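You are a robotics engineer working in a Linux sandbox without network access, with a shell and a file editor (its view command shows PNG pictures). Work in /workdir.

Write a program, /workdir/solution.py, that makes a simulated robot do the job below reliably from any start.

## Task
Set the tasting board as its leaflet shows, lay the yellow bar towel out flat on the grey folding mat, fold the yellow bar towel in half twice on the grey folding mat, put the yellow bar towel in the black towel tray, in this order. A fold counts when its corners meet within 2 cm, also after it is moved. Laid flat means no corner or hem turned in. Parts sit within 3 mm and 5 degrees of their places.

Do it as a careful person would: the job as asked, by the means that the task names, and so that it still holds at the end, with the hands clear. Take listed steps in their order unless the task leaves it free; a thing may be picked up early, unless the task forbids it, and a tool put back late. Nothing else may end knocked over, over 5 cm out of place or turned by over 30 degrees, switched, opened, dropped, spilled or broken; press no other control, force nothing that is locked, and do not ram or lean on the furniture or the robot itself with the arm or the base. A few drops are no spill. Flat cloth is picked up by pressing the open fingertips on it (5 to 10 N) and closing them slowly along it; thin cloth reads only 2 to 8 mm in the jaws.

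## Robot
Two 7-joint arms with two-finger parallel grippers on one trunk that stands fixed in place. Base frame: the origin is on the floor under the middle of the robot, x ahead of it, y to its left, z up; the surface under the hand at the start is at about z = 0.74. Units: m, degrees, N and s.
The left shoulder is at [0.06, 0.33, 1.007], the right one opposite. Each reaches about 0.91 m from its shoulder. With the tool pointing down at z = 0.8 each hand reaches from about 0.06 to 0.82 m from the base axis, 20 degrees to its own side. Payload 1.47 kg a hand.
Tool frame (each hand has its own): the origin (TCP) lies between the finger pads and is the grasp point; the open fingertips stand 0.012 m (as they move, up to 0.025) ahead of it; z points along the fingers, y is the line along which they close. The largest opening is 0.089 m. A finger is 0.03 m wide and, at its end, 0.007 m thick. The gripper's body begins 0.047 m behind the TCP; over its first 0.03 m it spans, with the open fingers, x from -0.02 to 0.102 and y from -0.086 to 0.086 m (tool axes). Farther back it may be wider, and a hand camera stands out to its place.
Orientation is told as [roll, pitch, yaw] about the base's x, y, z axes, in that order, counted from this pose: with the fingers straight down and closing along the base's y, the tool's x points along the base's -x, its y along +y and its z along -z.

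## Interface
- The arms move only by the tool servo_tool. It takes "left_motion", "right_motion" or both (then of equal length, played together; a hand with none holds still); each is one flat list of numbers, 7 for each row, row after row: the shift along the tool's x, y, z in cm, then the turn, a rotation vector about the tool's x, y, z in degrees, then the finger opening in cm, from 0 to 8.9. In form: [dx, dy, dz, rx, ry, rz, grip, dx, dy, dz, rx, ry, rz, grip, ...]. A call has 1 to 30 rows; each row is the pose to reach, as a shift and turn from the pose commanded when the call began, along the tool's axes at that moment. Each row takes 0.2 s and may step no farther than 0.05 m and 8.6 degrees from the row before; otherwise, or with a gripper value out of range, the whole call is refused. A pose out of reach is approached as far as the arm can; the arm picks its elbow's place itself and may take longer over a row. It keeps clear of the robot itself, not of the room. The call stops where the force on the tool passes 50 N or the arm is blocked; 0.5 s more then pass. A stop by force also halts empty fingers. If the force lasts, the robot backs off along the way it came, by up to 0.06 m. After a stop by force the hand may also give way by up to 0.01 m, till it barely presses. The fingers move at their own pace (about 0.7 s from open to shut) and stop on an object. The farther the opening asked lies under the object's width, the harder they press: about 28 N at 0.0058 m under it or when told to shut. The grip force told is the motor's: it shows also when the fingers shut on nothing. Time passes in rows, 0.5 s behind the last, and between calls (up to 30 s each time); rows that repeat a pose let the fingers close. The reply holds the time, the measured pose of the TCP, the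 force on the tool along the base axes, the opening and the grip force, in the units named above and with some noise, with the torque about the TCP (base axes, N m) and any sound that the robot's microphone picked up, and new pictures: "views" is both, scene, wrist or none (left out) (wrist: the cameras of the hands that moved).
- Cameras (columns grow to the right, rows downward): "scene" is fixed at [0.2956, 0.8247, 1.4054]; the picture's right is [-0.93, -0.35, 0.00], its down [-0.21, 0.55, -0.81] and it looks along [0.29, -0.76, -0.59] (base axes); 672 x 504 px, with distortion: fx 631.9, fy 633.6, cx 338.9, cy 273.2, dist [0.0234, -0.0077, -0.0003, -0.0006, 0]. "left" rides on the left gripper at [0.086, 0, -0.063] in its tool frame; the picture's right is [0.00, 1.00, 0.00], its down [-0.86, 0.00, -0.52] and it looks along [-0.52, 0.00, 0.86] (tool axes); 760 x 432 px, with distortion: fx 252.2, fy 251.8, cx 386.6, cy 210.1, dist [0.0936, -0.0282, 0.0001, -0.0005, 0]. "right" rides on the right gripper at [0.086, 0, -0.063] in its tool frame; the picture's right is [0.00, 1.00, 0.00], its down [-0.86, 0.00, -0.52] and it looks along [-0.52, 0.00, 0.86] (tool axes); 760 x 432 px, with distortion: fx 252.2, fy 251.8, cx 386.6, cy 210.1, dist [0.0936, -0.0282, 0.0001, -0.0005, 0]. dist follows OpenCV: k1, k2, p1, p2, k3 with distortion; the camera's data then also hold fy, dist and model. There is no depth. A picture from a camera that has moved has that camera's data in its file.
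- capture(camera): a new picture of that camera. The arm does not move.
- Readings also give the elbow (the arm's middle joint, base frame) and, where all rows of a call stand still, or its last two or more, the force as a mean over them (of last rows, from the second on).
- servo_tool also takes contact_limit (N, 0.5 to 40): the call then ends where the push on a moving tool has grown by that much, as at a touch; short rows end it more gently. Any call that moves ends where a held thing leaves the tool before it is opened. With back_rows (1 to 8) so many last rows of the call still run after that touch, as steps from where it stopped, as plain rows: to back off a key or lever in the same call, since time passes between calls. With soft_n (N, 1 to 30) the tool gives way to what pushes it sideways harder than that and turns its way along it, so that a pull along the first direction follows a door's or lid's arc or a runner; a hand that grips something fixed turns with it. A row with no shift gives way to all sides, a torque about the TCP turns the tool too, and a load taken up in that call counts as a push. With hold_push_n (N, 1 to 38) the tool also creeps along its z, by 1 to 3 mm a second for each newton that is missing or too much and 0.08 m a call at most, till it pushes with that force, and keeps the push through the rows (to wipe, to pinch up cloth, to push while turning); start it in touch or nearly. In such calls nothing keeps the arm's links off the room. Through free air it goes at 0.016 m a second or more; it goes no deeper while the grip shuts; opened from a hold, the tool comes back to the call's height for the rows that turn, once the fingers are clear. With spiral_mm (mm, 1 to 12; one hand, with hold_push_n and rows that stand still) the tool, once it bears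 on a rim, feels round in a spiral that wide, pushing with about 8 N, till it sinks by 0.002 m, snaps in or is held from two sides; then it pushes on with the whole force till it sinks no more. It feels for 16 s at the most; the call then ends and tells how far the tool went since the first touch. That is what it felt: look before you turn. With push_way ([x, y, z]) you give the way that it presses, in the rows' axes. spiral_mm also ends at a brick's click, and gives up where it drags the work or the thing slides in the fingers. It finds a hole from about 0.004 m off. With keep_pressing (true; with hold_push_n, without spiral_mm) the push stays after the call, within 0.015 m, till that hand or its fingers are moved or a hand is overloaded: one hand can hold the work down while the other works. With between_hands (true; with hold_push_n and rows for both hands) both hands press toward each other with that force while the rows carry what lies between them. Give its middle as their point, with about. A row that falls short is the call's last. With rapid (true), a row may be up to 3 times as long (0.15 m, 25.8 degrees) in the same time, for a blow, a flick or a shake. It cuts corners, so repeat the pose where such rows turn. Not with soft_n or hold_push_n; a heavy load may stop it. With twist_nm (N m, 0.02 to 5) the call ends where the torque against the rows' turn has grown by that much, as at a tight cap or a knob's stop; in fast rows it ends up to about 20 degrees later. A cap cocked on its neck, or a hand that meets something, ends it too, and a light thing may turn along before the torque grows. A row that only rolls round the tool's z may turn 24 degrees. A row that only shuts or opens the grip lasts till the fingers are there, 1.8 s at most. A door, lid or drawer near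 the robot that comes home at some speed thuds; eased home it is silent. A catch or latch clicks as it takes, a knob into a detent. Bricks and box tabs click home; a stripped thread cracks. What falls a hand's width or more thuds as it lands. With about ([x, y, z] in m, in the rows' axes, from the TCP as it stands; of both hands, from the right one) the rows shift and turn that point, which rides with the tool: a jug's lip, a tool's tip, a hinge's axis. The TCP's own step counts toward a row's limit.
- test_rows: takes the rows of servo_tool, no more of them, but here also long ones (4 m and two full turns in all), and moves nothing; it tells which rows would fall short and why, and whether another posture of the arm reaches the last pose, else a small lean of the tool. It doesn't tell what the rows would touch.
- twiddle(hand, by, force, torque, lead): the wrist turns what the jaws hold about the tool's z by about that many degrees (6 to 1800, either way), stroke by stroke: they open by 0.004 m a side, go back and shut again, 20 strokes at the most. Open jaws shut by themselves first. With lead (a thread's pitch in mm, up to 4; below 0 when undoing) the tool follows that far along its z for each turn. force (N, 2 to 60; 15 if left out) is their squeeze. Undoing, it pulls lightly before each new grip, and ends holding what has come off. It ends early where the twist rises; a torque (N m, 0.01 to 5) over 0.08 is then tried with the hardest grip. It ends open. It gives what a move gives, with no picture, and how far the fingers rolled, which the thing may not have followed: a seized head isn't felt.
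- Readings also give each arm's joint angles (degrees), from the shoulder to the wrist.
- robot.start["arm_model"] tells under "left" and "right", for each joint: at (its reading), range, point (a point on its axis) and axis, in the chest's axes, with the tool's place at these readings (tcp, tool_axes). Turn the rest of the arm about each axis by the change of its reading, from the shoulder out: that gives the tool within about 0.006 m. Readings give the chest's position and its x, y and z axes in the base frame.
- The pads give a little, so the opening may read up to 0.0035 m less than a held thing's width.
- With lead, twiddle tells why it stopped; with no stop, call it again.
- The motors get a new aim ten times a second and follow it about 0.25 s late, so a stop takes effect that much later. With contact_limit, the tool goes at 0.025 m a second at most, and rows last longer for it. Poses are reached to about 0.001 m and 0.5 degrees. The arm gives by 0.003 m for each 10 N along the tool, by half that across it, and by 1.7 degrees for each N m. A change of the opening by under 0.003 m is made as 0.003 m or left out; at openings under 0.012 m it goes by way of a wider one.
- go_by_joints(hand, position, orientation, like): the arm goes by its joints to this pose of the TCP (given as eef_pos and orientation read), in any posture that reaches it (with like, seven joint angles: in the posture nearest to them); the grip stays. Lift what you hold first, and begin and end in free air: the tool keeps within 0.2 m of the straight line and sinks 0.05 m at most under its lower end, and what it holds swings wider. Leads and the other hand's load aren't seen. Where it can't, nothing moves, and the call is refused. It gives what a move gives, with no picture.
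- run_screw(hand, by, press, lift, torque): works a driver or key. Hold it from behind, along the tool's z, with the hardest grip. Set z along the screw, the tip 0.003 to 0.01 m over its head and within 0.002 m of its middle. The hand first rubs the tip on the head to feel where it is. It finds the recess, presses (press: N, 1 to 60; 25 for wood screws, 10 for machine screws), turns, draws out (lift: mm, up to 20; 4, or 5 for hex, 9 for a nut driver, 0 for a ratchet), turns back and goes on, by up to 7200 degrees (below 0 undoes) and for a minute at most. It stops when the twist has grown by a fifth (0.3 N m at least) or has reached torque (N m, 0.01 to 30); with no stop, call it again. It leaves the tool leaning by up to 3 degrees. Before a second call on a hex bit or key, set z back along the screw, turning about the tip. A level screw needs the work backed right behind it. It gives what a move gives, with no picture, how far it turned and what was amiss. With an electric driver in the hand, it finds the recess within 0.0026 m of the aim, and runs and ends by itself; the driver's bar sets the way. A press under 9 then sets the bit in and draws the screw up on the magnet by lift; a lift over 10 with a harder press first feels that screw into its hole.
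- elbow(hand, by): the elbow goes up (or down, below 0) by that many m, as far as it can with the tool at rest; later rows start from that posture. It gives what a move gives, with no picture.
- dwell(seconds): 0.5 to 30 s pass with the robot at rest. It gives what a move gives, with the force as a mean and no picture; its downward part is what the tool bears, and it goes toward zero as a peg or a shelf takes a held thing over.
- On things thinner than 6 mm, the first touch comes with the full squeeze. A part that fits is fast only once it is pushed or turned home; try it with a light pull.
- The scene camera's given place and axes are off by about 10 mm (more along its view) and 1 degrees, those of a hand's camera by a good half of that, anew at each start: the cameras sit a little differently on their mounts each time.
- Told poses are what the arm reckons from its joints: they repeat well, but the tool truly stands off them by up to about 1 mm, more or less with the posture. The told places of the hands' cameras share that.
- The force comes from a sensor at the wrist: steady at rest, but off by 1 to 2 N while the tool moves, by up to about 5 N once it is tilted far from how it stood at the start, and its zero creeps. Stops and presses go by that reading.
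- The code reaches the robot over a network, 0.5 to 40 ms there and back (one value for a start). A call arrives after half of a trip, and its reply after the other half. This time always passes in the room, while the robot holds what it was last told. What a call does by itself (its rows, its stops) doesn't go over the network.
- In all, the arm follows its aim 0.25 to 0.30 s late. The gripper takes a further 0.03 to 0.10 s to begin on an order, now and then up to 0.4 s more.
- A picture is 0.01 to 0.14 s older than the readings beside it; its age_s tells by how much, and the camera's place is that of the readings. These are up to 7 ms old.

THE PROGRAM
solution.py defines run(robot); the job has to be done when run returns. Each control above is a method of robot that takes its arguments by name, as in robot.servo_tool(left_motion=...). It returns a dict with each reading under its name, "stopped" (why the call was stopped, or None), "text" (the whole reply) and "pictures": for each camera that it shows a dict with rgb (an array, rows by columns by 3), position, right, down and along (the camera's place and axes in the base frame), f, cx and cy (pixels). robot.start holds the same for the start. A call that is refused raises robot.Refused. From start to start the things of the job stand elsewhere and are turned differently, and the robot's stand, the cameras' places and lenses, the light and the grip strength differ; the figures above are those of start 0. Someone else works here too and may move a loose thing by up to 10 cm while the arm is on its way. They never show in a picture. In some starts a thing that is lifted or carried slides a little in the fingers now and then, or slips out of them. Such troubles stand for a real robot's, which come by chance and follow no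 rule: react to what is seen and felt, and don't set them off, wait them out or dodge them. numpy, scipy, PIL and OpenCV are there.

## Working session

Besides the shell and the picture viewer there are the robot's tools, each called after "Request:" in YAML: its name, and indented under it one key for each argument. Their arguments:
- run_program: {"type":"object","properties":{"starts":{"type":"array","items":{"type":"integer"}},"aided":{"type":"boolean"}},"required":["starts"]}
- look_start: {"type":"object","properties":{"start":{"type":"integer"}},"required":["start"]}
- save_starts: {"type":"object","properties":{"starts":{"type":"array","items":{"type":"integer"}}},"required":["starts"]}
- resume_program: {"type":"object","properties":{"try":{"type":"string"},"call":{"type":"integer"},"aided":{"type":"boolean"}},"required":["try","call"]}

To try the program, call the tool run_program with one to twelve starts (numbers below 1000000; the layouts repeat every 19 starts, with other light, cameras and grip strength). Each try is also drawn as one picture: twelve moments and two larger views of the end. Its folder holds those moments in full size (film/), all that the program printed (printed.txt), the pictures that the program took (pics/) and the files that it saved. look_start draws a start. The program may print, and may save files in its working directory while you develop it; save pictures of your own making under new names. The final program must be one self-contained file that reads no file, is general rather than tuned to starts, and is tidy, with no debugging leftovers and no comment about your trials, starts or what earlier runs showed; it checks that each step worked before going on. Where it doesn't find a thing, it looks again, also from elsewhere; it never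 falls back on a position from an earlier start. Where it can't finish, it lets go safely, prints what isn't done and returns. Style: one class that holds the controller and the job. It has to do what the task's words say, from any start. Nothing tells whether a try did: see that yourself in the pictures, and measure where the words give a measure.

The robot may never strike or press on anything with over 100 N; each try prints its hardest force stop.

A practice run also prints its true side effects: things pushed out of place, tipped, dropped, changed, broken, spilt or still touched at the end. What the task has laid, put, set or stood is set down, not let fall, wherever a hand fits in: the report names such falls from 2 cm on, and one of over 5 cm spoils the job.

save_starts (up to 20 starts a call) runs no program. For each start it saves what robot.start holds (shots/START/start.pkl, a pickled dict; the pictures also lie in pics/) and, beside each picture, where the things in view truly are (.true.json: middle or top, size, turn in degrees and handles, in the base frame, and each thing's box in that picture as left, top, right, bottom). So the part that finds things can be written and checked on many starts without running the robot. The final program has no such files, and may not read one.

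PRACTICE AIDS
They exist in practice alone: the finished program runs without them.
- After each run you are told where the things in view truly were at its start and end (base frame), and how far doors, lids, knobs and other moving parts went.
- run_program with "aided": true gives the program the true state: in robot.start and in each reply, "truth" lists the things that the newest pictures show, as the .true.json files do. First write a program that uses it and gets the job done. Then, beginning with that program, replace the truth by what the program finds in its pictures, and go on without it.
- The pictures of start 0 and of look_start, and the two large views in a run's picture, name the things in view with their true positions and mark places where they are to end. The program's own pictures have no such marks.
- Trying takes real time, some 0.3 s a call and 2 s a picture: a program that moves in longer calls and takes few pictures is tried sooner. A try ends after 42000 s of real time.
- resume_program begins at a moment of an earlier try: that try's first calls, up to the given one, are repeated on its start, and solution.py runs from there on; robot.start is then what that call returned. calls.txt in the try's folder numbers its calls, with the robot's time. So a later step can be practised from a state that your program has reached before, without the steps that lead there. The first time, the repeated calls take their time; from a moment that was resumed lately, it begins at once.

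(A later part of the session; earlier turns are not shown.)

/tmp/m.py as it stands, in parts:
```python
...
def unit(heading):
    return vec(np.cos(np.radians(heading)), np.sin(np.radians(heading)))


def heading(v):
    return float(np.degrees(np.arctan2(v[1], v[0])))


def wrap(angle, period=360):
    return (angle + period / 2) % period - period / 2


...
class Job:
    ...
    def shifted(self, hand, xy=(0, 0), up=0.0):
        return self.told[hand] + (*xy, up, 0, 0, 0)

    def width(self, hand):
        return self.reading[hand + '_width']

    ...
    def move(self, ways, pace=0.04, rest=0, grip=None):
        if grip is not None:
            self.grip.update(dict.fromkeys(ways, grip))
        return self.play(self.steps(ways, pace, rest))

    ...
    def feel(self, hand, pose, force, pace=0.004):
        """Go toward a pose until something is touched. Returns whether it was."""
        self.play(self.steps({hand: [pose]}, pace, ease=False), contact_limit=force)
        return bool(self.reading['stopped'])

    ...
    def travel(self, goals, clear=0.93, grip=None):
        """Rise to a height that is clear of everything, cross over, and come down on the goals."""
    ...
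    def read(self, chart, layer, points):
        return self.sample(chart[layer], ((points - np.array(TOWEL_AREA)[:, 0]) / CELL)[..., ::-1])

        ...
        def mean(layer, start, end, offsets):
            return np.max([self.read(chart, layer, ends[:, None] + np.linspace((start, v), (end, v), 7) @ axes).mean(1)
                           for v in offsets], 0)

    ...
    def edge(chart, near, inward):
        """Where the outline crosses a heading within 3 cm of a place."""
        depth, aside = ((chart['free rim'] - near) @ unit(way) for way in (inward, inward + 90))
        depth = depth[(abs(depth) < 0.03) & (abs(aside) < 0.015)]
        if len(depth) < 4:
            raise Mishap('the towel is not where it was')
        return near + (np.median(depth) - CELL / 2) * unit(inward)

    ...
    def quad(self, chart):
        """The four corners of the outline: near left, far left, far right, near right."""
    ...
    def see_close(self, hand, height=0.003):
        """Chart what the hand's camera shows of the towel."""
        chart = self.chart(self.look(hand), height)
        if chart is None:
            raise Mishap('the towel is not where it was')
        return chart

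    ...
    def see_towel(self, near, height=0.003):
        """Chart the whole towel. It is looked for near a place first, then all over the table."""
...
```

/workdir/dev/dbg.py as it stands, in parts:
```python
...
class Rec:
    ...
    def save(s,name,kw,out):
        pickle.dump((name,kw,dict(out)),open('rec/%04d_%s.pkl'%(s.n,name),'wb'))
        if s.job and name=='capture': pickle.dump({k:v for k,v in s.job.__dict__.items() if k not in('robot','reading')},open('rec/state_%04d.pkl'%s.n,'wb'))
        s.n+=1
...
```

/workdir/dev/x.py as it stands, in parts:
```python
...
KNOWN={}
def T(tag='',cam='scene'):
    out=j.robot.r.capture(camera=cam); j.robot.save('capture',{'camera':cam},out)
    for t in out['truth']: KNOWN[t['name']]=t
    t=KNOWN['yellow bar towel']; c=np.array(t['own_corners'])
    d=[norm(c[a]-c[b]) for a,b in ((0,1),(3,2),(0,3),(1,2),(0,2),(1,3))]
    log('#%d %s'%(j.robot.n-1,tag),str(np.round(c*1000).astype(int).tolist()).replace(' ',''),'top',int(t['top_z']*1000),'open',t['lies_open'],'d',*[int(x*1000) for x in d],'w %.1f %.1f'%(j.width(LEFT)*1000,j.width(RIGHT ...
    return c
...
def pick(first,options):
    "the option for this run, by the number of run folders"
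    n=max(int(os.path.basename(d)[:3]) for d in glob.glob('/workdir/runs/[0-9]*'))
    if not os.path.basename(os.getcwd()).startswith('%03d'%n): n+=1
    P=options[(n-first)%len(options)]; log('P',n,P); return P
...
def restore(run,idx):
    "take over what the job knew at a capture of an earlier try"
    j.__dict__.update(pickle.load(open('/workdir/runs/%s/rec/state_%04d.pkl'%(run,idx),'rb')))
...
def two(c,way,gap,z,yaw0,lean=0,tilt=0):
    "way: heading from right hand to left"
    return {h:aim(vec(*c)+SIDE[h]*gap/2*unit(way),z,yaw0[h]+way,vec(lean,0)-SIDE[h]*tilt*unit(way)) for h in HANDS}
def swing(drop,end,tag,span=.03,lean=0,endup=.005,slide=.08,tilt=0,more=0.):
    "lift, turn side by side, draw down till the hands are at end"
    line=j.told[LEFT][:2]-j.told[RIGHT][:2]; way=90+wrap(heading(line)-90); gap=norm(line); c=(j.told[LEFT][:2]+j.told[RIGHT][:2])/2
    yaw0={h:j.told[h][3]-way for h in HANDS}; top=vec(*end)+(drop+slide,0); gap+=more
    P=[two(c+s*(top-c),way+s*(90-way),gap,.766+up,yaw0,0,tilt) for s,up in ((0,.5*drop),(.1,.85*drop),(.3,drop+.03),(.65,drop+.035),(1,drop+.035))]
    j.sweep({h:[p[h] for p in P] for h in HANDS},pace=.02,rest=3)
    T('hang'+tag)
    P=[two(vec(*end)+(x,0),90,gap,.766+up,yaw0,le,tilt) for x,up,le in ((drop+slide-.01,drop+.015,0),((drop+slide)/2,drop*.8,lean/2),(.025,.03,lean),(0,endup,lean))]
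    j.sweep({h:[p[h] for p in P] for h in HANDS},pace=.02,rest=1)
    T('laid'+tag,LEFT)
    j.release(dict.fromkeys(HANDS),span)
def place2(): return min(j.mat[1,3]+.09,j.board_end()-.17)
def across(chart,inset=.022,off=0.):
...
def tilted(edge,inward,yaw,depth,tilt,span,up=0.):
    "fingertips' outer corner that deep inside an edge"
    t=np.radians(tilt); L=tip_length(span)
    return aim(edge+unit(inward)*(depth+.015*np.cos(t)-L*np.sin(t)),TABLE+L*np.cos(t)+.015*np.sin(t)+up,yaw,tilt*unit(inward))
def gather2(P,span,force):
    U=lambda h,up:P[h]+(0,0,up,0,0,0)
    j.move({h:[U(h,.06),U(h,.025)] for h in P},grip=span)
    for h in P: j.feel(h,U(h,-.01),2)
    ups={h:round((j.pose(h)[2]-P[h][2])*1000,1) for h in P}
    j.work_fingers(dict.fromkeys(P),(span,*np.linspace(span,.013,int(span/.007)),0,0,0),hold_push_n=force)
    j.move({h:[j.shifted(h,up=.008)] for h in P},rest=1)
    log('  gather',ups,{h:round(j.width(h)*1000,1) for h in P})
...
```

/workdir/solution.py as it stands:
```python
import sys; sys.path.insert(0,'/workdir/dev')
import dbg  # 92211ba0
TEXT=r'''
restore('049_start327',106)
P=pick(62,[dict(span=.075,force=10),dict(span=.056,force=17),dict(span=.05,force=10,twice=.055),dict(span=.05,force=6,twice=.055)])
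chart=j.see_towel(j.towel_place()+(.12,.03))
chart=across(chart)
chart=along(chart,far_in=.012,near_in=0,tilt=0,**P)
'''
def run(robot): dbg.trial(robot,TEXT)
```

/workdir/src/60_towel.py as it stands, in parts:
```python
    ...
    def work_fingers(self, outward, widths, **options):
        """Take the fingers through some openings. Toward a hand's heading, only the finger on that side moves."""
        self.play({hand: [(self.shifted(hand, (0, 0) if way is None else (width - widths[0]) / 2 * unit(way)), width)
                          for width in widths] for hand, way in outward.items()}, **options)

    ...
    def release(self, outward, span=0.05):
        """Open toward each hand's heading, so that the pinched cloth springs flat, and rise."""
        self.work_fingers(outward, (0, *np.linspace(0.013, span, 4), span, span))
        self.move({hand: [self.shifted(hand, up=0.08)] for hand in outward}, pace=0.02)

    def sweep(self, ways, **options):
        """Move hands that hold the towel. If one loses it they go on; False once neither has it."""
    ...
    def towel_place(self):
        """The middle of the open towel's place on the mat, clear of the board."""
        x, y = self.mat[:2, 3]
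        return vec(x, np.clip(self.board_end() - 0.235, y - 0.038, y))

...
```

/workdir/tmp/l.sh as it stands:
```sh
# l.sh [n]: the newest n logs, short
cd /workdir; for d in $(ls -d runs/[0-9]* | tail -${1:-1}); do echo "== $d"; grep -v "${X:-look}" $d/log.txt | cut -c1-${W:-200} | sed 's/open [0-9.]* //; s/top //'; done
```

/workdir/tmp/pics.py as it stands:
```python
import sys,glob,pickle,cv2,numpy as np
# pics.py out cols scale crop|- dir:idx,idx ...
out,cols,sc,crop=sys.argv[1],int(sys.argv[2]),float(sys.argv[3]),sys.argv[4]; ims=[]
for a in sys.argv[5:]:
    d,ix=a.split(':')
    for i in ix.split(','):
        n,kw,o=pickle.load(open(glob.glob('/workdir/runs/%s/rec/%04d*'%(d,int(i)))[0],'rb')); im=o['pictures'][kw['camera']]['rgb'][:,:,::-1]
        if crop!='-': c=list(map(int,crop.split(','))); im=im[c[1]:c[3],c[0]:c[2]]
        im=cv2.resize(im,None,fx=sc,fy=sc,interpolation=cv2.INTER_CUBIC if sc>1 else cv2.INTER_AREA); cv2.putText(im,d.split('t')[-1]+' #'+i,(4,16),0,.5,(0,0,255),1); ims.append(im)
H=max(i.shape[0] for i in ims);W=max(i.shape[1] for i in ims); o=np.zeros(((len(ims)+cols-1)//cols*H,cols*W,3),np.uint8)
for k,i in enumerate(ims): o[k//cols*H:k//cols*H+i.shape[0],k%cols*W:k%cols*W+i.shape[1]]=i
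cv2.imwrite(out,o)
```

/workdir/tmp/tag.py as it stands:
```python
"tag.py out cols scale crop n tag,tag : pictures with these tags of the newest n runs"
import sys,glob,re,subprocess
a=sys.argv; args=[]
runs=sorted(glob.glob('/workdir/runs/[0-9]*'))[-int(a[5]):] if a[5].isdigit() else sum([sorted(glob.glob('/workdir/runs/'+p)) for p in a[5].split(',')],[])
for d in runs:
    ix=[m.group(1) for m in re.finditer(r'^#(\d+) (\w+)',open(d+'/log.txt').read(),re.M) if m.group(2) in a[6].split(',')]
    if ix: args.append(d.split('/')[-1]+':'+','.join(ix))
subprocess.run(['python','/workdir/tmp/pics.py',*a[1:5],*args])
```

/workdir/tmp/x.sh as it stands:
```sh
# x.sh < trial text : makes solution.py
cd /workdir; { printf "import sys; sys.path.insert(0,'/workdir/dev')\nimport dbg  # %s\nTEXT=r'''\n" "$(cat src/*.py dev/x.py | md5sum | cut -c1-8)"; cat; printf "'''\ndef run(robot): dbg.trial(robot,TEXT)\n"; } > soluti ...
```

Request:
resume_program:
  try: "049_start327"
  call: 106
  aided: true

```text
start 327: the program ran to its end; ended at 313 s after 38 calls; force stops 0; side effects: none; picture: runs/063_start327/film.png
truly, at the start (base frame, m): tasting board middle [0.545, 0.254, 0.752], turned -91.0 degrees; orange tasting cup middle [0.428, 0.137, 0.766], turned 104.0 degrees; orange name sign middle [0.337, 0.277, 0.78], turned -70.0 degrees; green tasting cup middle [0.415, 0.376, 0.766], turned -69.0 degrees; green name sign middle [0.43, 0.064, 0.78], turned -18.0 degrees; purple tasting cup middle [0.448, 0.215, 0.766], turned 86.0 degrees; purple name sign middle [0.389, 0.293, 0.78], turned 67.0 degrees; cocoa shaker middle [0.351, 0.099, 0.769], turned -8.0 degrees; yellow bar towel middle [0.739, -0.107, 0.744], its own corners [[0.697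, 0.081, 0.741], [0.761, -0.061, 0.743], [0.754, -0.193, 0.744], [0.694, 0.014, 0.742]], 44% lying open; grey folding mat top [0.47, -0.2, 0.74], turned 90.0 degrees; black towel tray inside top [0.72, 0.255, 0.744], turned 90.0 degrees; black towel tray middle [0.72, 0.255, 0.752], turned -90.0 degrees
truly, at the end (base frame, m): tasting board middle [0.545, 0.254, 0.752], turned -91.0 degrees; orange tasting cup middle [0.428, 0.137, 0.766], turned 104.0 degrees; orange name sign middle [0.337, 0.277, 0.78], turned -70.0 degrees; green tasting cup middle [0.415, 0.376, 0.766], turned -69.0 degrees; green name sign middle [0.43, 0.064, 0.78], turned -18.0 degrees; purple tasting cup middle [0.448, 0.215, 0.766], turned 86.0 degrees; purple name sign middle [0.389, 0.293, 0.78], turned 67.0 degrees; cocoa shaker middle [0.351, 0.099, 0.769], turned -8.0 degrees; yellow bar towel middle [0.486, -0.146, 0.749], its own corners [[0.454, -0.147, 0.742], [0.611, -0.185, 0.742], [0.529, -0.019, 0.752], [0.519, -0.009, 0.743]], 35% lying open; grey folding mat top [0.47, -0.2, 0.74], turned 90.0 degrees; black towel tray inside top [0.72, 0.255, 0.744], turned 90.0 degrees
```

Request:
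resume_program:
  try: "049_start327"
  call: 106
  aided: true

```text
start 327: the program ran to its end; ended at 328 s after 45 calls; force stops 0; side effects: none; picture: runs/064_start327/film.png
truly, at the start (base frame, m): tasting board middle [0.545, 0.254, 0.752], turned -91.0 degrees; orange tasting cup middle [0.428, 0.137, 0.766], turned 104.0 degrees; orange name sign middle [0.337, 0.277, 0.78], turned -70.0 degrees; green tasting cup middle [0.415, 0.376, 0.766], turned -69.0 degrees; green name sign middle [0.43, 0.064, 0.78], turned -18.0 degrees; purple tasting cup middle [0.448, 0.215, 0.766], turned 86.0 degrees; purple name sign middle [0.389, 0.293, 0.78], turned 67.0 degrees; cocoa shaker middle [0.351, 0.099, 0.769], turned -8.0 degrees; yellow bar towel middle [0.739, -0.107, 0.744], its own corners [[0.697, 0.081, 0.741], [0.761, -0.061, 0.743], [0.754, -0.193, 0.744], [0.694, 0.014, 0.742]], 44% lying open; grey folding mat top [0.47, -0.2, 0.74], turned 90.0 degrees; black towel tray inside top [0.72, 0.255, 0.744], turned 90.0 degrees; black towel tray middle [0.72, 0.255, 0.752], turned -90.0 degrees
truly, at the end (base frame, m): tasting board middle [0.545, 0.254, 0.752], turned -91.0 degrees; orange tasting cup middle [0.428, 0.137, 0.766], turned 104.0 degrees; orange name sign middle [0.337, 0.277, 0.78], turned -70.0 degrees; green tasting cup middle [0.415, 0.376, 0.766], turned -69.0 degrees; green name sign middle [0.43, 0.064, 0.78], turned -18.0 degrees; purple tasting cup middle [0.448, 0.215, 0.766], turned 86.0 degrees; purple name sign middle [0.389, 0.293, 0.78], turned 67.0 degrees; cocoa shaker middle [0.351, 0.099, 0.769], turned -8.0 degrees; yellow bar towel middle [0.469, -0.148, 0.751], its own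 corners [[0.446, -0.132, 0.741], [0.591, -0.155, 0.741], [0.529, -0.022, 0.742], [0.525, -0.053, 0.741]], 33% lying open; grey folding mat top [0.47, -0.2, 0.74], turned 90.0 degrees; black towel tray inside top [0.72, 0.255, 0.744], turned 90.0 degrees
```

Request:
resume_program:
  try: "049_start327"
  call: 106
  aided: true

```text
start 327: the program ran to its end; ended at 327 s after 45 calls; force stops 0; side effects: none; picture: runs/065_start327/film.png
truly, at the start (base frame, m): tasting board middle [0.545, 0.254, 0.752], turned -91.0 degrees; orange tasting cup middle [0.428, 0.137, 0.766], turned 104.0 degrees; orange name sign middle [0.337, 0.277, 0.78], turned -70.0 degrees; green tasting cup middle [0.415, 0.376, 0.766], turned -69.0 degrees; green name sign middle [0.43, 0.064, 0.78], turned -18.0 degrees; purple tasting cup middle [0.448, 0.215, 0.766], turned 86.0 degrees; purple name sign middle [0.389, 0.293, 0.78], turned 67.0 degrees; cocoa shaker middle [0.351, 0.099, 0.769], turned -8.0 degrees; yellow bar towel middle [0.739, -0.107, 0.744], its own corners [[0.697, 0.081, 0.741], [0.761, -0.061, 0.743], [0.754, -0.193, 0.744], [0.694, 0.014, 0.742]], 44% lying open; grey folding mat top [0.47, -0.2, 0.74], turned 90.0 degrees; black towel tray inside top [0.72, 0.255, 0.744], turned 90.0 degrees; black towel tray middle [0.72, 0.255, 0.752], turned -90.0 degrees
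truly, at the end (base frame, m): tasting board middle [0.545, 0.254, 0.752], turned -91.0 degrees; orange tasting cup middle [0.428, 0.137, 0.766], turned 104.0 degrees; orange name sign middle [0.337, 0.277, 0.78], turned -70.0 degrees; green tasting cup middle [0.415, 0.376, 0.766], turned -69.0 degrees; green name sign middle [0.43, 0.064, 0.78], turned -18.0 degrees; purple tasting cup middle [0.448, 0.215, 0.766], turned 86.0 degrees; purple name sign middle [0.389, 0.293, 0.78], turned 67.0 degrees; cocoa shaker middle [0.351, 0.099, 0.769], turned -8.0 degrees; yellow bar towel middle [0.453, -0.12, 0.746], its own corners [[0.524, -0.027, 0.741], [0.534, -0.043, 0.744], [0.509, -0.018, 0.752], [0.501, -0.021, 0.741]], 28% lying open; grey folding mat top [0.47, -0.2, 0.74], turned 90.0 degrees; black towel tray inside top [0.72, 0.255, 0.744], turned 90.0 degrees
```

```bash
cd /workdir; X="look\|quad\|hang1\|laid" sh tmp/l.sh 4; python tmp/tag.py tmp/a.png 4 0.6 - 4 ridge,fold2
```

```text
== runs/062_start327
P 62 {'span': 0.075, 'force': 10}
  t250 gather [2.5, 2.8]
#20 fold1 [[558,29,743],[560,-243,745],[562,-235,752],[556,29,747]] 756 d 272 264 4 10 264 272 w 88.7 88.3
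edges [ 362.993 -113.846] [ 573.    -104.972]
  gather {'right': np.float64(1.9), 'left': np.float64(3.1)} {'right': 7.7, 'left': 4.7}
#29 ridge [[556,1,744],[558,-211,745],[561,-203,752],[554,-6,747]] 777 d 212 197 7 11 204 205 w 4.7 7.7
#31 hang2 [[591,-16,767],[599,-23,782],[619,-16,789],[582,-13,788]] 919 d 18 37 23 22 35 20 w 4.7 3.1
#38 fold2 [[524,-16,741],[513,-20,746],[507,-16,757],[483,-9,741]] 768 d 12 29 41 13 23 32 w 88.7 88.3
== runs/063_start327
P 63 {'span': 0.056, 'force': 17}
  t251 gather [2.5, 2.5]
#20 fold1 [[556,27,742],[555,-244,746],[558,-239,751],[556,27,747]] 756 d 271 266 5 7 266 271 w 88.7 88.7
edges [ 360.975 -115.359] [ 572.98  -107.441]
  gather {'right': np.float64(2.0), 'left': np.float64(2.9)} {'right': 2.5, 'left': 4.0}
#29 ridge [[566,-2,743],[556,-227,745],[559,-219,753],[566,-2,747]] 764 d 225 217 4 11 217 225 w 4.0 2.5
#31 hang2 [[478,-146,743],[628,-190,742],[616,-23,766],[603,-33,764]] 901 d 156 16 169 169 186 160 w 2.5 2.5
#38 fold2 [[454,-147,742],[611,-185,742],[529,-19,752],[519,-9,743]] 772 d 161 16 152 185 148 198 w 88.3 88.7
== runs/064_start327
P 64 {'span': 0.05, 'force': 10, 'twice': 0.055}
  t251 gather [2.8, 2.8]
#20 fold1 [[559,29,743],[559,-243,745],[562,-236,752],[557,29,747]] 755 d 272 265 4 10 265 272 w 88.7 88.7
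edges [ 363.027 -114.614] [ 575.039 -104.818]
  gather {'right': np.float64(1.6), 'left': np.float64(2.7)} {'right': 3.7, 'left': 2.5}
#29 first [[561,8,743],[560,-225,744],[562,-217,753],[556,8,747]] 779 d 233 225 6 12 225 233 w 2.5 3.7
#31 open [[557,27,743],[561,-241,745],[563,-233,752],[552,26,746]] 756 d 268 259 5 10 260 267 w 55.2 54.2
#36 ridge [[562,0,744],[564,-220,745],[568,-209,752],[555,0,746]] 770 d 220 209 7 13 209 220 w 2.8 2.5
#38 hang2 [[504,-127,746],[636,-173,742],[621,-28,771],[579,-33,767]] 909 d 139 42 122 148 155 153 w 2.8 2.5
#45 fold2 [[446,-132,741],[591,-155,741],[529,-22,742],[525,-53,741]] 786 d 146 31 111 146 137 121 w 88.7 88.7
== runs/065_start327
P 65 {'span': 0.05, 'force': 6, 'twice': 0.055}
  t250 gather [2.5, 2.8]
#20 fold1 [[557,30,743],[560,-242,746],[562,-235,752],[556,29,747]] 756 d 272 264 4 9 265 271 w 88.7 88.3
edges [ 363.031 -114.695] [ 573.044 -104.918]
  gather {'right': np.float64(1.7), 'left': np.float64(2.7)} {'right': 1.9, 'left': 2.5}
#29 first [[552,16,743],[556,-229,745],[558,-221,750],[548,14,746]] 767 d 245 235 5 9 237 243 w 2.5 1.9
#31 open [[555,25,743],[557,-233,745],[559,-225,750],[551,23,746]] 766 d 258 248 5 9 250 256 w 55.2 54.9
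#36 ridge [[553,3,743],[550,-222,745],[557,-203,750],[550,-3,747]] 779 d 225 200 7 20 206 219 w 4.0 3.7
#38 hang2 [[595,-23,769],[602,-45,765],[617,-19,790],[592,-18,785]] 919 d 23 25 17 39 30 35 w 3.7 3.7
#45 fold2 [[524,-27,741],[534,-43,744],[509,-18,752],[501,-21,741]] 779 d 19 13 23 36 20 39 w 88.7 88.7
```

View /workdir/tmp/a.png

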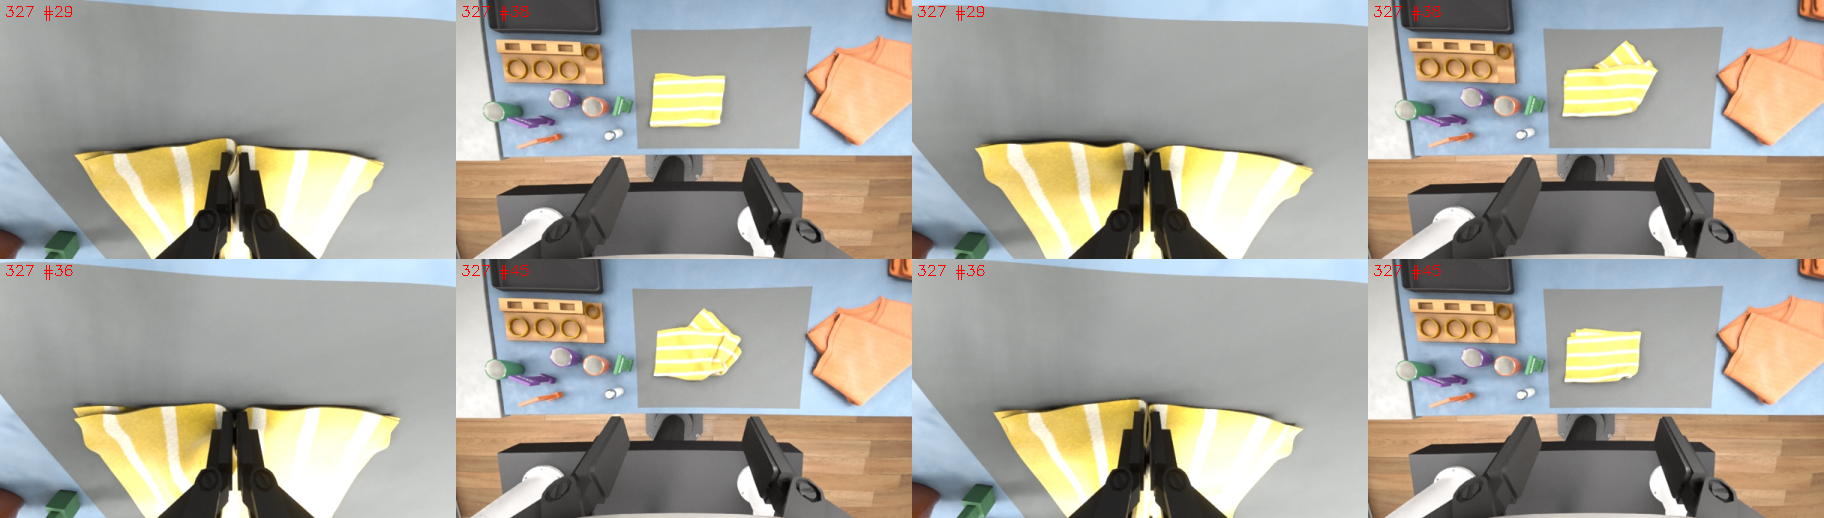

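```bash
cd /workdir; grep "laid2\|hang2" runs/062*/log.txt | cut -c1-150; python tmp/pics.py tmp/a.png 2 2.2 190,130,590,400 062_start327:29,33 060_start327:29,34
```

```text
#31 hang2 [[591,-16,767],[599,-23,782],[619,-16,789],[582,-13,788]] top 919 open 0.09 d 18 37 23 22 35 20 w 4.7 3.1
#33 laid2 [[524,-17,741],[513,-20,745],[506,-17,758],[483,-9,741]] top 784 open 0.23 d 12 29 41 15 24 32 w 4.7 3.1
```

View /workdir/tmp/a.png

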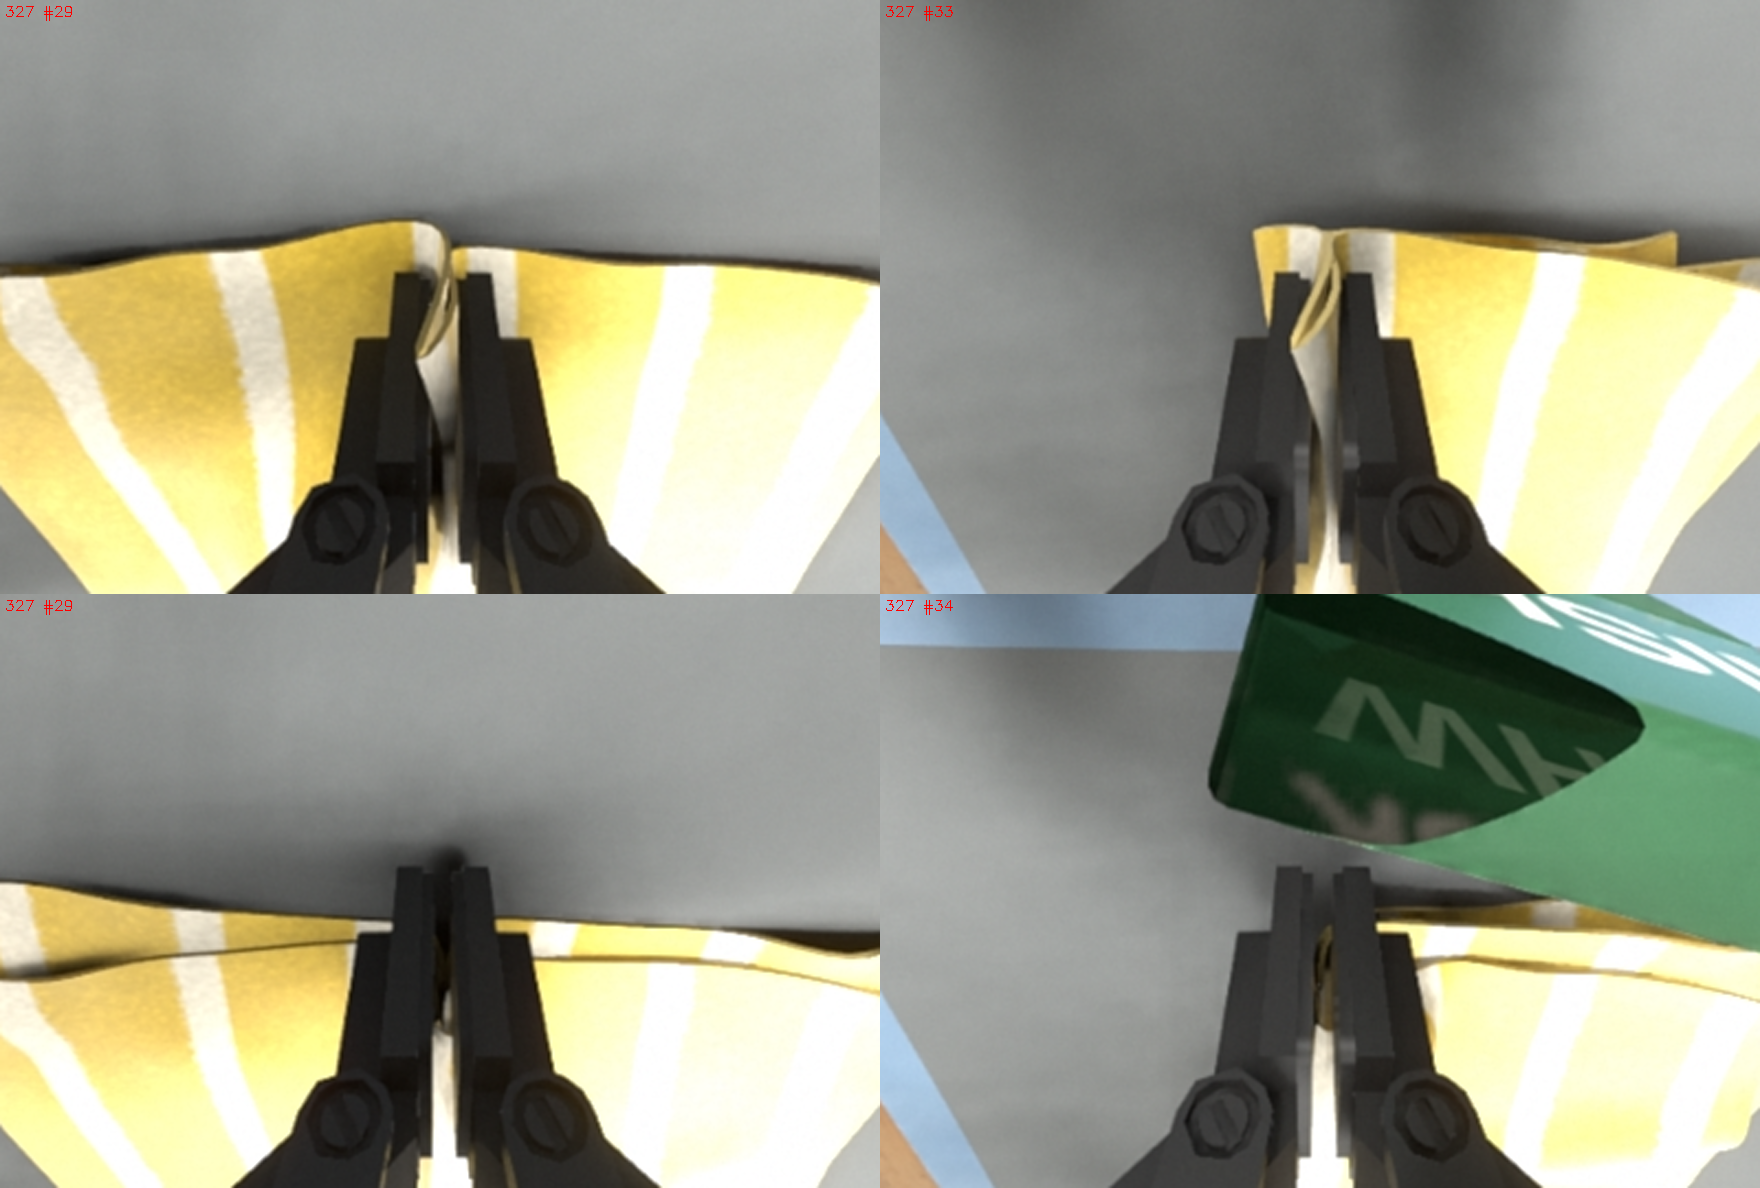

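```bash
cd /workdir; python - <<'E'
s=open('dev/x.py').read()
s=s[:s.index('def swing(')]+'''def D(tag):
    "corner offsets from their mean"
    out=j.robot.r.capture(camera='scene'); j.robot.save('capture',{'camera':'scene'},out)
    for t in out['truth']: KNOWN[t['name']]=t
    c=np.array(KNOWN['yellow bar towel']['own_corners']); m=c.mean(0); m[2]=c[:,2].min()
    log('#%d %s'%(j.robot.n-1,tag),np.round(m*1000).astype(int),str(np.round((c-m)*1000).astype(int).tolist()).replace(' ',''),'max',int(norm(c[:,None]-c,axis=2).max()*1000),'w %.1f %.1f'%(j.width(LEFT)*1000,j.width(RIGHT)*1000))
def swing(drop,end,tag,span=.03,lands=({},),tilt=0):
    "lift, turn side by side, draw down till the hands are at end"
    line=j.told[LEFT][:2]-j.told[RIGHT][:2]; way=90+wrap(heading(line)-90); gap=norm(line); c=(j.told[LEFT][:2]+j.told[RIGHT][:2])/2
    yaw0={h:j.told[h][3]-way for h in HANDS}; top=vec(*end)+(drop+.04,0); show=T if tag=='1' else D
    P=[two(c+s*(top-c),way+s*(90-way),gap,.766+up,yaw0,0,tilt) for s,up in ((0,.5*drop),(.1,.85*drop),(.3,drop+.03),(.65,drop+.035),(1,drop+.035))]
    j.sweep({h:[p[h] for p in P] for h in HANDS},pace=.02,rest=4)
    show('hang'+tag)
    def pull(): return (j.reading['right_force'][1]-j.reading['left_force'][1])/2
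    slack=pull(); pulls=[]
    while len(pulls)<6 and pull()-slack<.7:
        gap+=.003; P=two(top,90,gap,.766+drop+.035,yaw0,0,tilt); j.move({h:[P[h]] for h in HANDS},rest=3); pulls.append(pull()-slack)
    log('  pulls',np.round(pulls,1),gap); gap-=.001*np.clip(pulls[-1],0,4)
    if tag=='2': show('taut'+tag)
    for L in lands:
        slope,lean,endup,pace,band=L.get('slope',.3),L.get('lean',0),L.get('endup',.005),L.get('pace',.02),L.get('band',.025)
        x1=drop-band+.015; x2=x1+(band+.012)/slope
        P=[two(vec(*end)+(x,0),90,gap,.766+up,yaw0,le,tilt) for x,up,le in ((x2+.01,drop+.035,20+lean/2),(x2,drop+.012,20+lean/2),(x1,drop-band,10+lean*.7),(.025,.03-lean*2e-4,lean),(0,endup-lean*1e-4,lean))]
        j.sweep({h:[P[0][h]] for h in HANDS},pace=.02,rest=3)
        j.sweep({h:[p[h] for p in P[1:]] for h in HANDS},pace=pace,rest=1)
        show('laid'+tag+' '+str(L))
        if L is not lands[-1]: j.move({h:[j.shifted(h,(drop/2,0),drop+.03)] for h in HANDS},pace=.03)
    j.release(dict.fromkeys(HANDS),span)
'''+s[s.index('def place2'):s.index('def gather2')]+'''def gather2(P,span,force,iron=0):
    U=lambda h,up:P[h]+(0,0,up,0,0,0)
    j.move({h:[U(h,.06),U(h,.025)] for h in P},grip=.014 if iron else span)
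    for h in P: j.feel(h,U(h,-.01),2)
    if iron: j.work_fingers(dict.fromkeys(P),(.014,*np.linspace(.014,span,int(span/.007)),span),hold_push_n=iron); T('ironed',LEFT)
    j.work_fingers(dict.fromkeys(P),(span,span,span,*np.linspace(span,.013,int(span/.007)),0,0,0),hold_push_n=force)
    j.move({h:[j.shifted(h,up=.008)] for h in P},rest=1)
def along(chart,far_in=.012,near_in=0,tilt=0,span=.075,force=10,iron=0,**kw):
    q=j.quad(chart)
    near=(q[0]['tip']+q[3]['tip'])/2; far=(q[1]['tip']+q[2]['tip'])/2; way=heading(far-near); n=unit(way)
    j.travel({RIGHT:aim(near,.86,way-180,tilt*n),LEFT:aim(far,.86,way+180,-tilt*n)},grip=span)
    far=j.edge(j.see_close(LEFT,.003),far,way+180); near=j.edge(j.see_close(RIGHT,.006),near,way); log('edges',near*1000,far*1000)
    gather2({RIGHT:tilted(near,way,way-180,near_in,tilt,span),LEFT:tilted(far,way+180,way+180,far_in,tilt,span)},span,force,iron)
    T('ridge',LEFT)
    swing(.143-span/2,(j.mat[0,3]-.09,place2()),'2',.04,tilt=tilt,**kw)
    chart=j.see_towel(vec(j.mat[0,3],place2()),.01); D('fold2')
    return chart
'''
open('dev/x.py','w').write(s)
E
sh tmp/x.sh <<'E'
restore('049_start327',106)
P=pick(66,[dict(iron=3),dict(iron=3,span=.085,force=14),dict(iron=0)])
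chart=j.see_towel(j.towel_place()+(.12,.03))
chart=across(chart)
chart=along(chart,**P,lands=[dict(slope=.3,endup=.009),dict(slope=.2,endup=.009),dict(slope=.3,lean=35,endup=.009),dict(slope=.22,lean=35,endup=.009,pace=.04)])
E
```

```text
(no output)
```

Request:
resume_program:
  try: "049_start327"
  call: 106
  aided: true

```text
start 327: the program ran to its end; ended at 367 s after 59 calls; force stops 0; side effects: none; picture: runs/066_start327/film.png
truly, at the start (base frame, m): tasting board middle [0.545, 0.254, 0.752], turned -91.0 degrees; orange tasting cup middle [0.428, 0.137, 0.766], turned 104.0 degrees; orange name sign middle [0.337, 0.277, 0.78], turned -70.0 degrees; green tasting cup middle [0.415, 0.376, 0.766], turned -69.0 degrees; green name sign middle [0.43, 0.064, 0.78], turned -18.0 degrees; purple tasting cup middle [0.448, 0.215, 0.766], turned 86.0 degrees; purple name sign middle [0.389, 0.293, 0.78], turned 67.0 degrees; cocoa shaker middle [0.351, 0.099, 0.769], turned -8.0 degrees; yellow bar towel middle [0.739, -0.107, 0.744], its own corners [[0.697, 0.081, 0.741], [0.761, -0.061, 0.743], [0.754, -0.193, 0.744], [0.694, 0.014, 0.742]], 44% lying open; grey folding mat top [0.47, -0.2, 0.74], turned 90.0 degrees; black towel tray inside top [0.72, 0.255, 0.744], turned 90.0 degrees; black towel tray middle [0.72, 0.255, 0.752], turned -90.0 degrees
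truly, at the end (base frame, m): tasting board middle [0.545, 0.254, 0.752], turned -91.0 degrees; orange tasting cup middle [0.428, 0.137, 0.766], turned 104.0 degrees; orange name sign middle [0.337, 0.277, 0.78], turned -70.0 degrees; green tasting cup middle [0.415, 0.376, 0.766], turned -69.0 degrees; green name sign middle [0.43, 0.064, 0.78], turned -18.0 degrees; purple tasting cup middle [0.448, 0.215, 0.766], turned 86.0 degrees; purple name sign middle [0.389, 0.293, 0.78], turned 67.0 degrees; cocoa shaker middle [0.351, 0.099, 0.769], turned -8.0 degrees; yellow bar towel middle [0.437, -0.11, 0.745], its own corners [[0.511, -0.007, 0.741], [0.501, -0.025, 0.749], [0.49, -0.016, 0.756], [0.488, -0.008, 0.741]], 27% lying open; grey folding mat top [0.47, -0.2, 0.74], turned 90.0 degrees; black towel tray inside top [0.72, 0.255, 0.744], turned 90.0 degrees
```

Request:
resume_program:
  try: "049_start327"
  call: 106
  aided: true

```text
start 327: the program ran to its end; ended at 406 s after 60 calls; force stops 0; side effects: none; picture: runs/067_start327/film.png
truly, at the start (base frame, m): tasting board middle [0.545, 0.254, 0.752], turned -91.0 degrees; orange tasting cup middle [0.428, 0.137, 0.766], turned 104.0 degrees; orange name sign middle [0.337, 0.277, 0.78], turned -70.0 degrees; green tasting cup middle [0.415, 0.376, 0.766], turned -69.0 degrees; green name sign middle [0.43, 0.064, 0.78], turned -18.0 degrees; purple tasting cup middle [0.448, 0.215, 0.766], turned 86.0 degrees; purple name sign middle [0.389, 0.293, 0.78], turned 67.0 degrees; cocoa shaker middle [0.351, 0.099, 0.769], turned -8.0 degrees; yellow bar towel middle [0.739, -0.107, 0.744], its own corners [[0.697, 0.081, 0.741], [0.761, -0.061, 0.743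], [0.754, -0.193, 0.744], [0.694, 0.014, 0.742]], 44% lying open; grey folding mat top [0.47, -0.2, 0.74], turned 90.0 degrees; black towel tray inside top [0.72, 0.255, 0.744], turned 90.0 degrees; black towel tray middle [0.72, 0.255, 0.752], turned -90.0 degrees
truly, at the end (base frame, m): tasting board middle [0.545, 0.254, 0.752], turned -91.0 degrees; orange tasting cup middle [0.428, 0.137, 0.766], turned 104.0 degrees; orange name sign middle [0.337, 0.277, 0.78], turned -70.0 degrees; green tasting cup middle [0.415, 0.376, 0.766], turned -69.0 degrees; green name sign middle [0.43, 0.064, 0.78], turned -18.0 degrees; purple tasting cup middle [0.448, 0.215, 0.766], turned 86.0 degrees; purple name sign middle [0.389, 0.293, 0.78], turned 67.0 degrees; cocoa shaker middle [0.351, 0.099, 0.769], turned -8.0 degrees; yellow bar towel middle [0.443, -0.111, 0.745], its own corners [[0.516, -0.016, 0.741], [0.518, -0.018, 0.745], [0.51, -0.013, 0.754], [0.483, -0.014, 0.741]], 29% lying open; grey folding mat top [0.47, -0.2, 0.74], turned 90.0 degrees; black towel tray inside top [0.72, 0.255, 0.744], turned 90.0 degrees
```

Request:
resume_program:
  try: "049_start327"
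  call: 106
  aided: true

```text
start 327: the program ran to its end; ended at 359 s after 56 calls; force stops 0; side effects: none; picture: runs/068_start327/film.png
truly, at the start (base frame, m): tasting board middle [0.545, 0.254, 0.752], turned -91.0 degrees; orange tasting cup middle [0.428, 0.137, 0.766], turned 104.0 degrees; orange name sign middle [0.337, 0.277, 0.78], turned -70.0 degrees; green tasting cup middle [0.415, 0.376, 0.766], turned -69.0 degrees; green name sign middle [0.43, 0.064, 0.78], turned -18.0 degrees; purple tasting cup middle [0.448, 0.215, 0.766], turned 86.0 degrees; purple name sign middle [0.389, 0.293, 0.78], turned 67.0 degrees; cocoa shaker middle [0.351, 0.099, 0.769], turned -8.0 degrees; yellow bar towel middle [0.739, -0.107, 0.744], its own corners [[0.697, 0.081, 0.741], [0.761, -0.061, 0.743], [0.754, -0.193, 0.744], [0.694, 0.014, 0.742]], 44% lying open; grey folding mat top [0.47, -0.2, 0.74], turned 90.0 degrees; black towel tray inside top [0.72, 0.255, 0.744], turned 90.0 degrees; black towel tray middle [0.72, 0.255, 0.752], turned -90.0 degrees
truly, at the end (base frame, m): tasting board middle [0.545, 0.254, 0.752], turned -91.0 degrees; orange tasting cup middle [0.428, 0.137, 0.766], turned 104.0 degrees; orange name sign middle [0.337, 0.277, 0.78], turned -70.0 degrees; green tasting cup middle [0.415, 0.376, 0.766], turned -69.0 degrees; green name sign middle [0.43, 0.064, 0.78], turned -18.0 degrees; purple tasting cup middle [0.448, 0.215, 0.766], turned 86.0 degrees; purple name sign middle [0.389, 0.293, 0.78], turned 67.0 degrees; cocoa shaker middle [0.351, 0.099, 0.769], turned -8.0 degrees; yellow bar towel middle [0.439, -0.115, 0.745], its own corners [[0.514, -0.016, 0.741], [0.517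, -0.042, 0.743], [0.49, -0.019, 0.753], [0.486, -0.01, 0.741]], 29% lying open; grey folding mat top [0.47, -0.2, 0.74], turned 90.0 degrees; black towel tray inside top [0.72, 0.255, 0.744], turned 90.0 degrees
```

```bash
cd /workdir; X="look\|quad\|hang1\|laid1\|edges" sh tmp/l.sh 3 | sed "s/'//g; s/, endup: 0.009//"
```

```text
== runs/066_start327
P 66 {iron: 3}
  t256 gather [2.5, 2.8]
  pulls [0.  0.2 0.8] 0.232
#24 fold1 [[560,32,743],[560,-239,747],[560,-234,752],[556,30,747]] 755 d 271 264 6 7 266 269 w 88.7 88.3
#32 ironed [[559,31,743],[557,-241,746],[557,-236,754],[555,29,747]] 754 d 272 265 6 9 267 270 w 74.7 74.7
#35 ridge [[561,3,744],[556,-207,747],[557,-203,752],[555,-5,747]] 776 d 210 198 10 6 206 202 w 4.7 4.3
#37 hang2 [521 -14 767] [[-7,6,0],[2,-7,11],[21,-3,17],[-16,2,17]] max 37 w 4.7 4.3
  pulls [0.8] 0.17
#39 taut2 [522 -16 766] [[-6,7,0],[1,-6,12],[20,-2,18],[-13,3,17]] max 33 w 4.7 4.3
#42 laid2 {slope: 0.3} [479 -19 741] [[12,5,0],[6,-9,7],[-2,-3,17],[-15,6,0]] max 27 w 4.3 3.7
#46 laid2 {slope: 0.2} [479 -19 741] [[11,5,0],[5,-9,7],[-3,-3,19],[-13,6,0]] max 24 w 4.3 3.7
#50 laid2 {slope: 0.3, lean: 35} [497 -15 741] [[13,7,0],[3,-11,7],[-8,-3,17],[-9,6,0]] max 28 w 4.3 3.7
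#54 laid2 {slope: 0.22, lean: 35, pace: 0.04} [498 -15 741] [[14,6,0],[4,-11,8],[-8,-2,15],[-10,6,0]] max 27 w 4.3 3.7
#59 fold2 [498 -14 741] [[14,7,0],[4,-11,8],[-8,-2,15],[-10,6,0]] max 27 w 88.7 88.7
== runs/067_start327
P 67 {iron: 3, span: 0.085, force: 14}
  t250 gather [2.8, 2.8]
  pulls [0.2 0.7] 0.228
#23 fold1 [[559,32,743],[561,-240,745],[561,-235,752],[556,29,747]] 755 d 272 264 5 8 267 269 w 88.3 88.7
#31 ironed [[549,26,743],[565,-246,745],[566,-240,752],[545,24,746]] 754 d 272 264 5 9 266 270 w 85.6 85.6
#34 ridge [[555,-16,744],[567,-205,745],[568,-199,752],[548,-21,747]] 780 d 189 179 9 9 183 184 w 72.8 72.8
#37 hang2 [516 -18 757] [[-8,1,3],[-4,-1,0],[18,2,3],[-7,-1,27]] max 34 w 3.7 3.7
  pulls [0.4 1.9] 0.172
#40 taut2 [518 -17 756] [[-9,0,4],[-3,-1,0],[18,2,4],[-6,-1,27]] max 33 w 3.7 3.7
#43 laid2 {slope: 0.3} [489 -20 741] [[5,-4,0],[11,0,3],[7,5,11],[-24,-3,0]] max 35 w 3.7 3.7
#47 laid2 {slope: 0.2} [490 -20 741] [[7,-3,0],[13,-1,3],[7,5,12],[-25,-1,0]] max 38 w 3.7 3.7
#51 laid2 {slope: 0.3, lean: 35} [507 -14 741] [[9,-2,0],[10,-1,4],[5,3,12],[-24,1,0]] max 34 w 3.7 4.0
#55 laid2 {slope: 0.22, lean: 35, pace: 0.04} [507 -15 741] [[9,-1,0],[11,-2,5],[4,3,12],[-23,1,0]] max 34 w 3.7 4.0
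#60 fold2 [507 -15 741] [[9,-1,0],[11,-3,4],[3,2,13],[-24,1,0]] max 35 w 88.7 88.7
== runs/068_start327
P 68 {iron: 0}
  t251 gather [2.8, 2.8]
  pulls [0.1 0.7] 0.229
#23 fold1 [[560,30,743],[560,-242,745],[560,-235,752],[557,29,747]] 755 d 272 264 5 9 265 271 w 88.7 88.7
#32 ridge [[569,-8,744],[552,-215,745],[558,-201,750],[563,-9,747]] 780 d 207 192 6 16 193 206 w 4.0 4.0
#34 hang2 [526 -25 760] [[-6,5,4],[3,-15,0],[19,2,26],[-15,9,23]] max 37 w 4.0 4.0
  pulls [1.] 0.171
#36 taut2 [527 -24 760] [[-6,4,3],[2,-15,0],[18,2,26],[-16,9,23]] max 37 w 4.0 4.0
#39 laid2 {slope: 0.3} [485 -22 741] [[8,4,0],[18,-17,4],[-7,1,11],[-20,11,0]] max 47 w 4.0 4.3
#43 laid2 {slope: 0.2} [484 -22 741] [[11,5,0],[18,-17,3],[-7,2,10],[-21,11,0]] max 48 w 3.7 4.3
#47 laid2 {slope: 0.3, lean: 35} [501 -20 741] [[12,4,0],[16,-18,4],[-12,2,10],[-17,10,0]] max 43 w 3.7 4.0
#51 laid2 {slope: 0.22, lean: 35, pace: 0.04} [501 -21 741] [[12,5,0],[16,-20,2],[-11,3,10],[-16,11,0]] max 44 w 3.7 4.0
#56 fold2 [502 -22 741] [[12,6,0],[15,-20,2],[-12,3,12],[-16,12,0]] max 44 w 88.7 88.7
```

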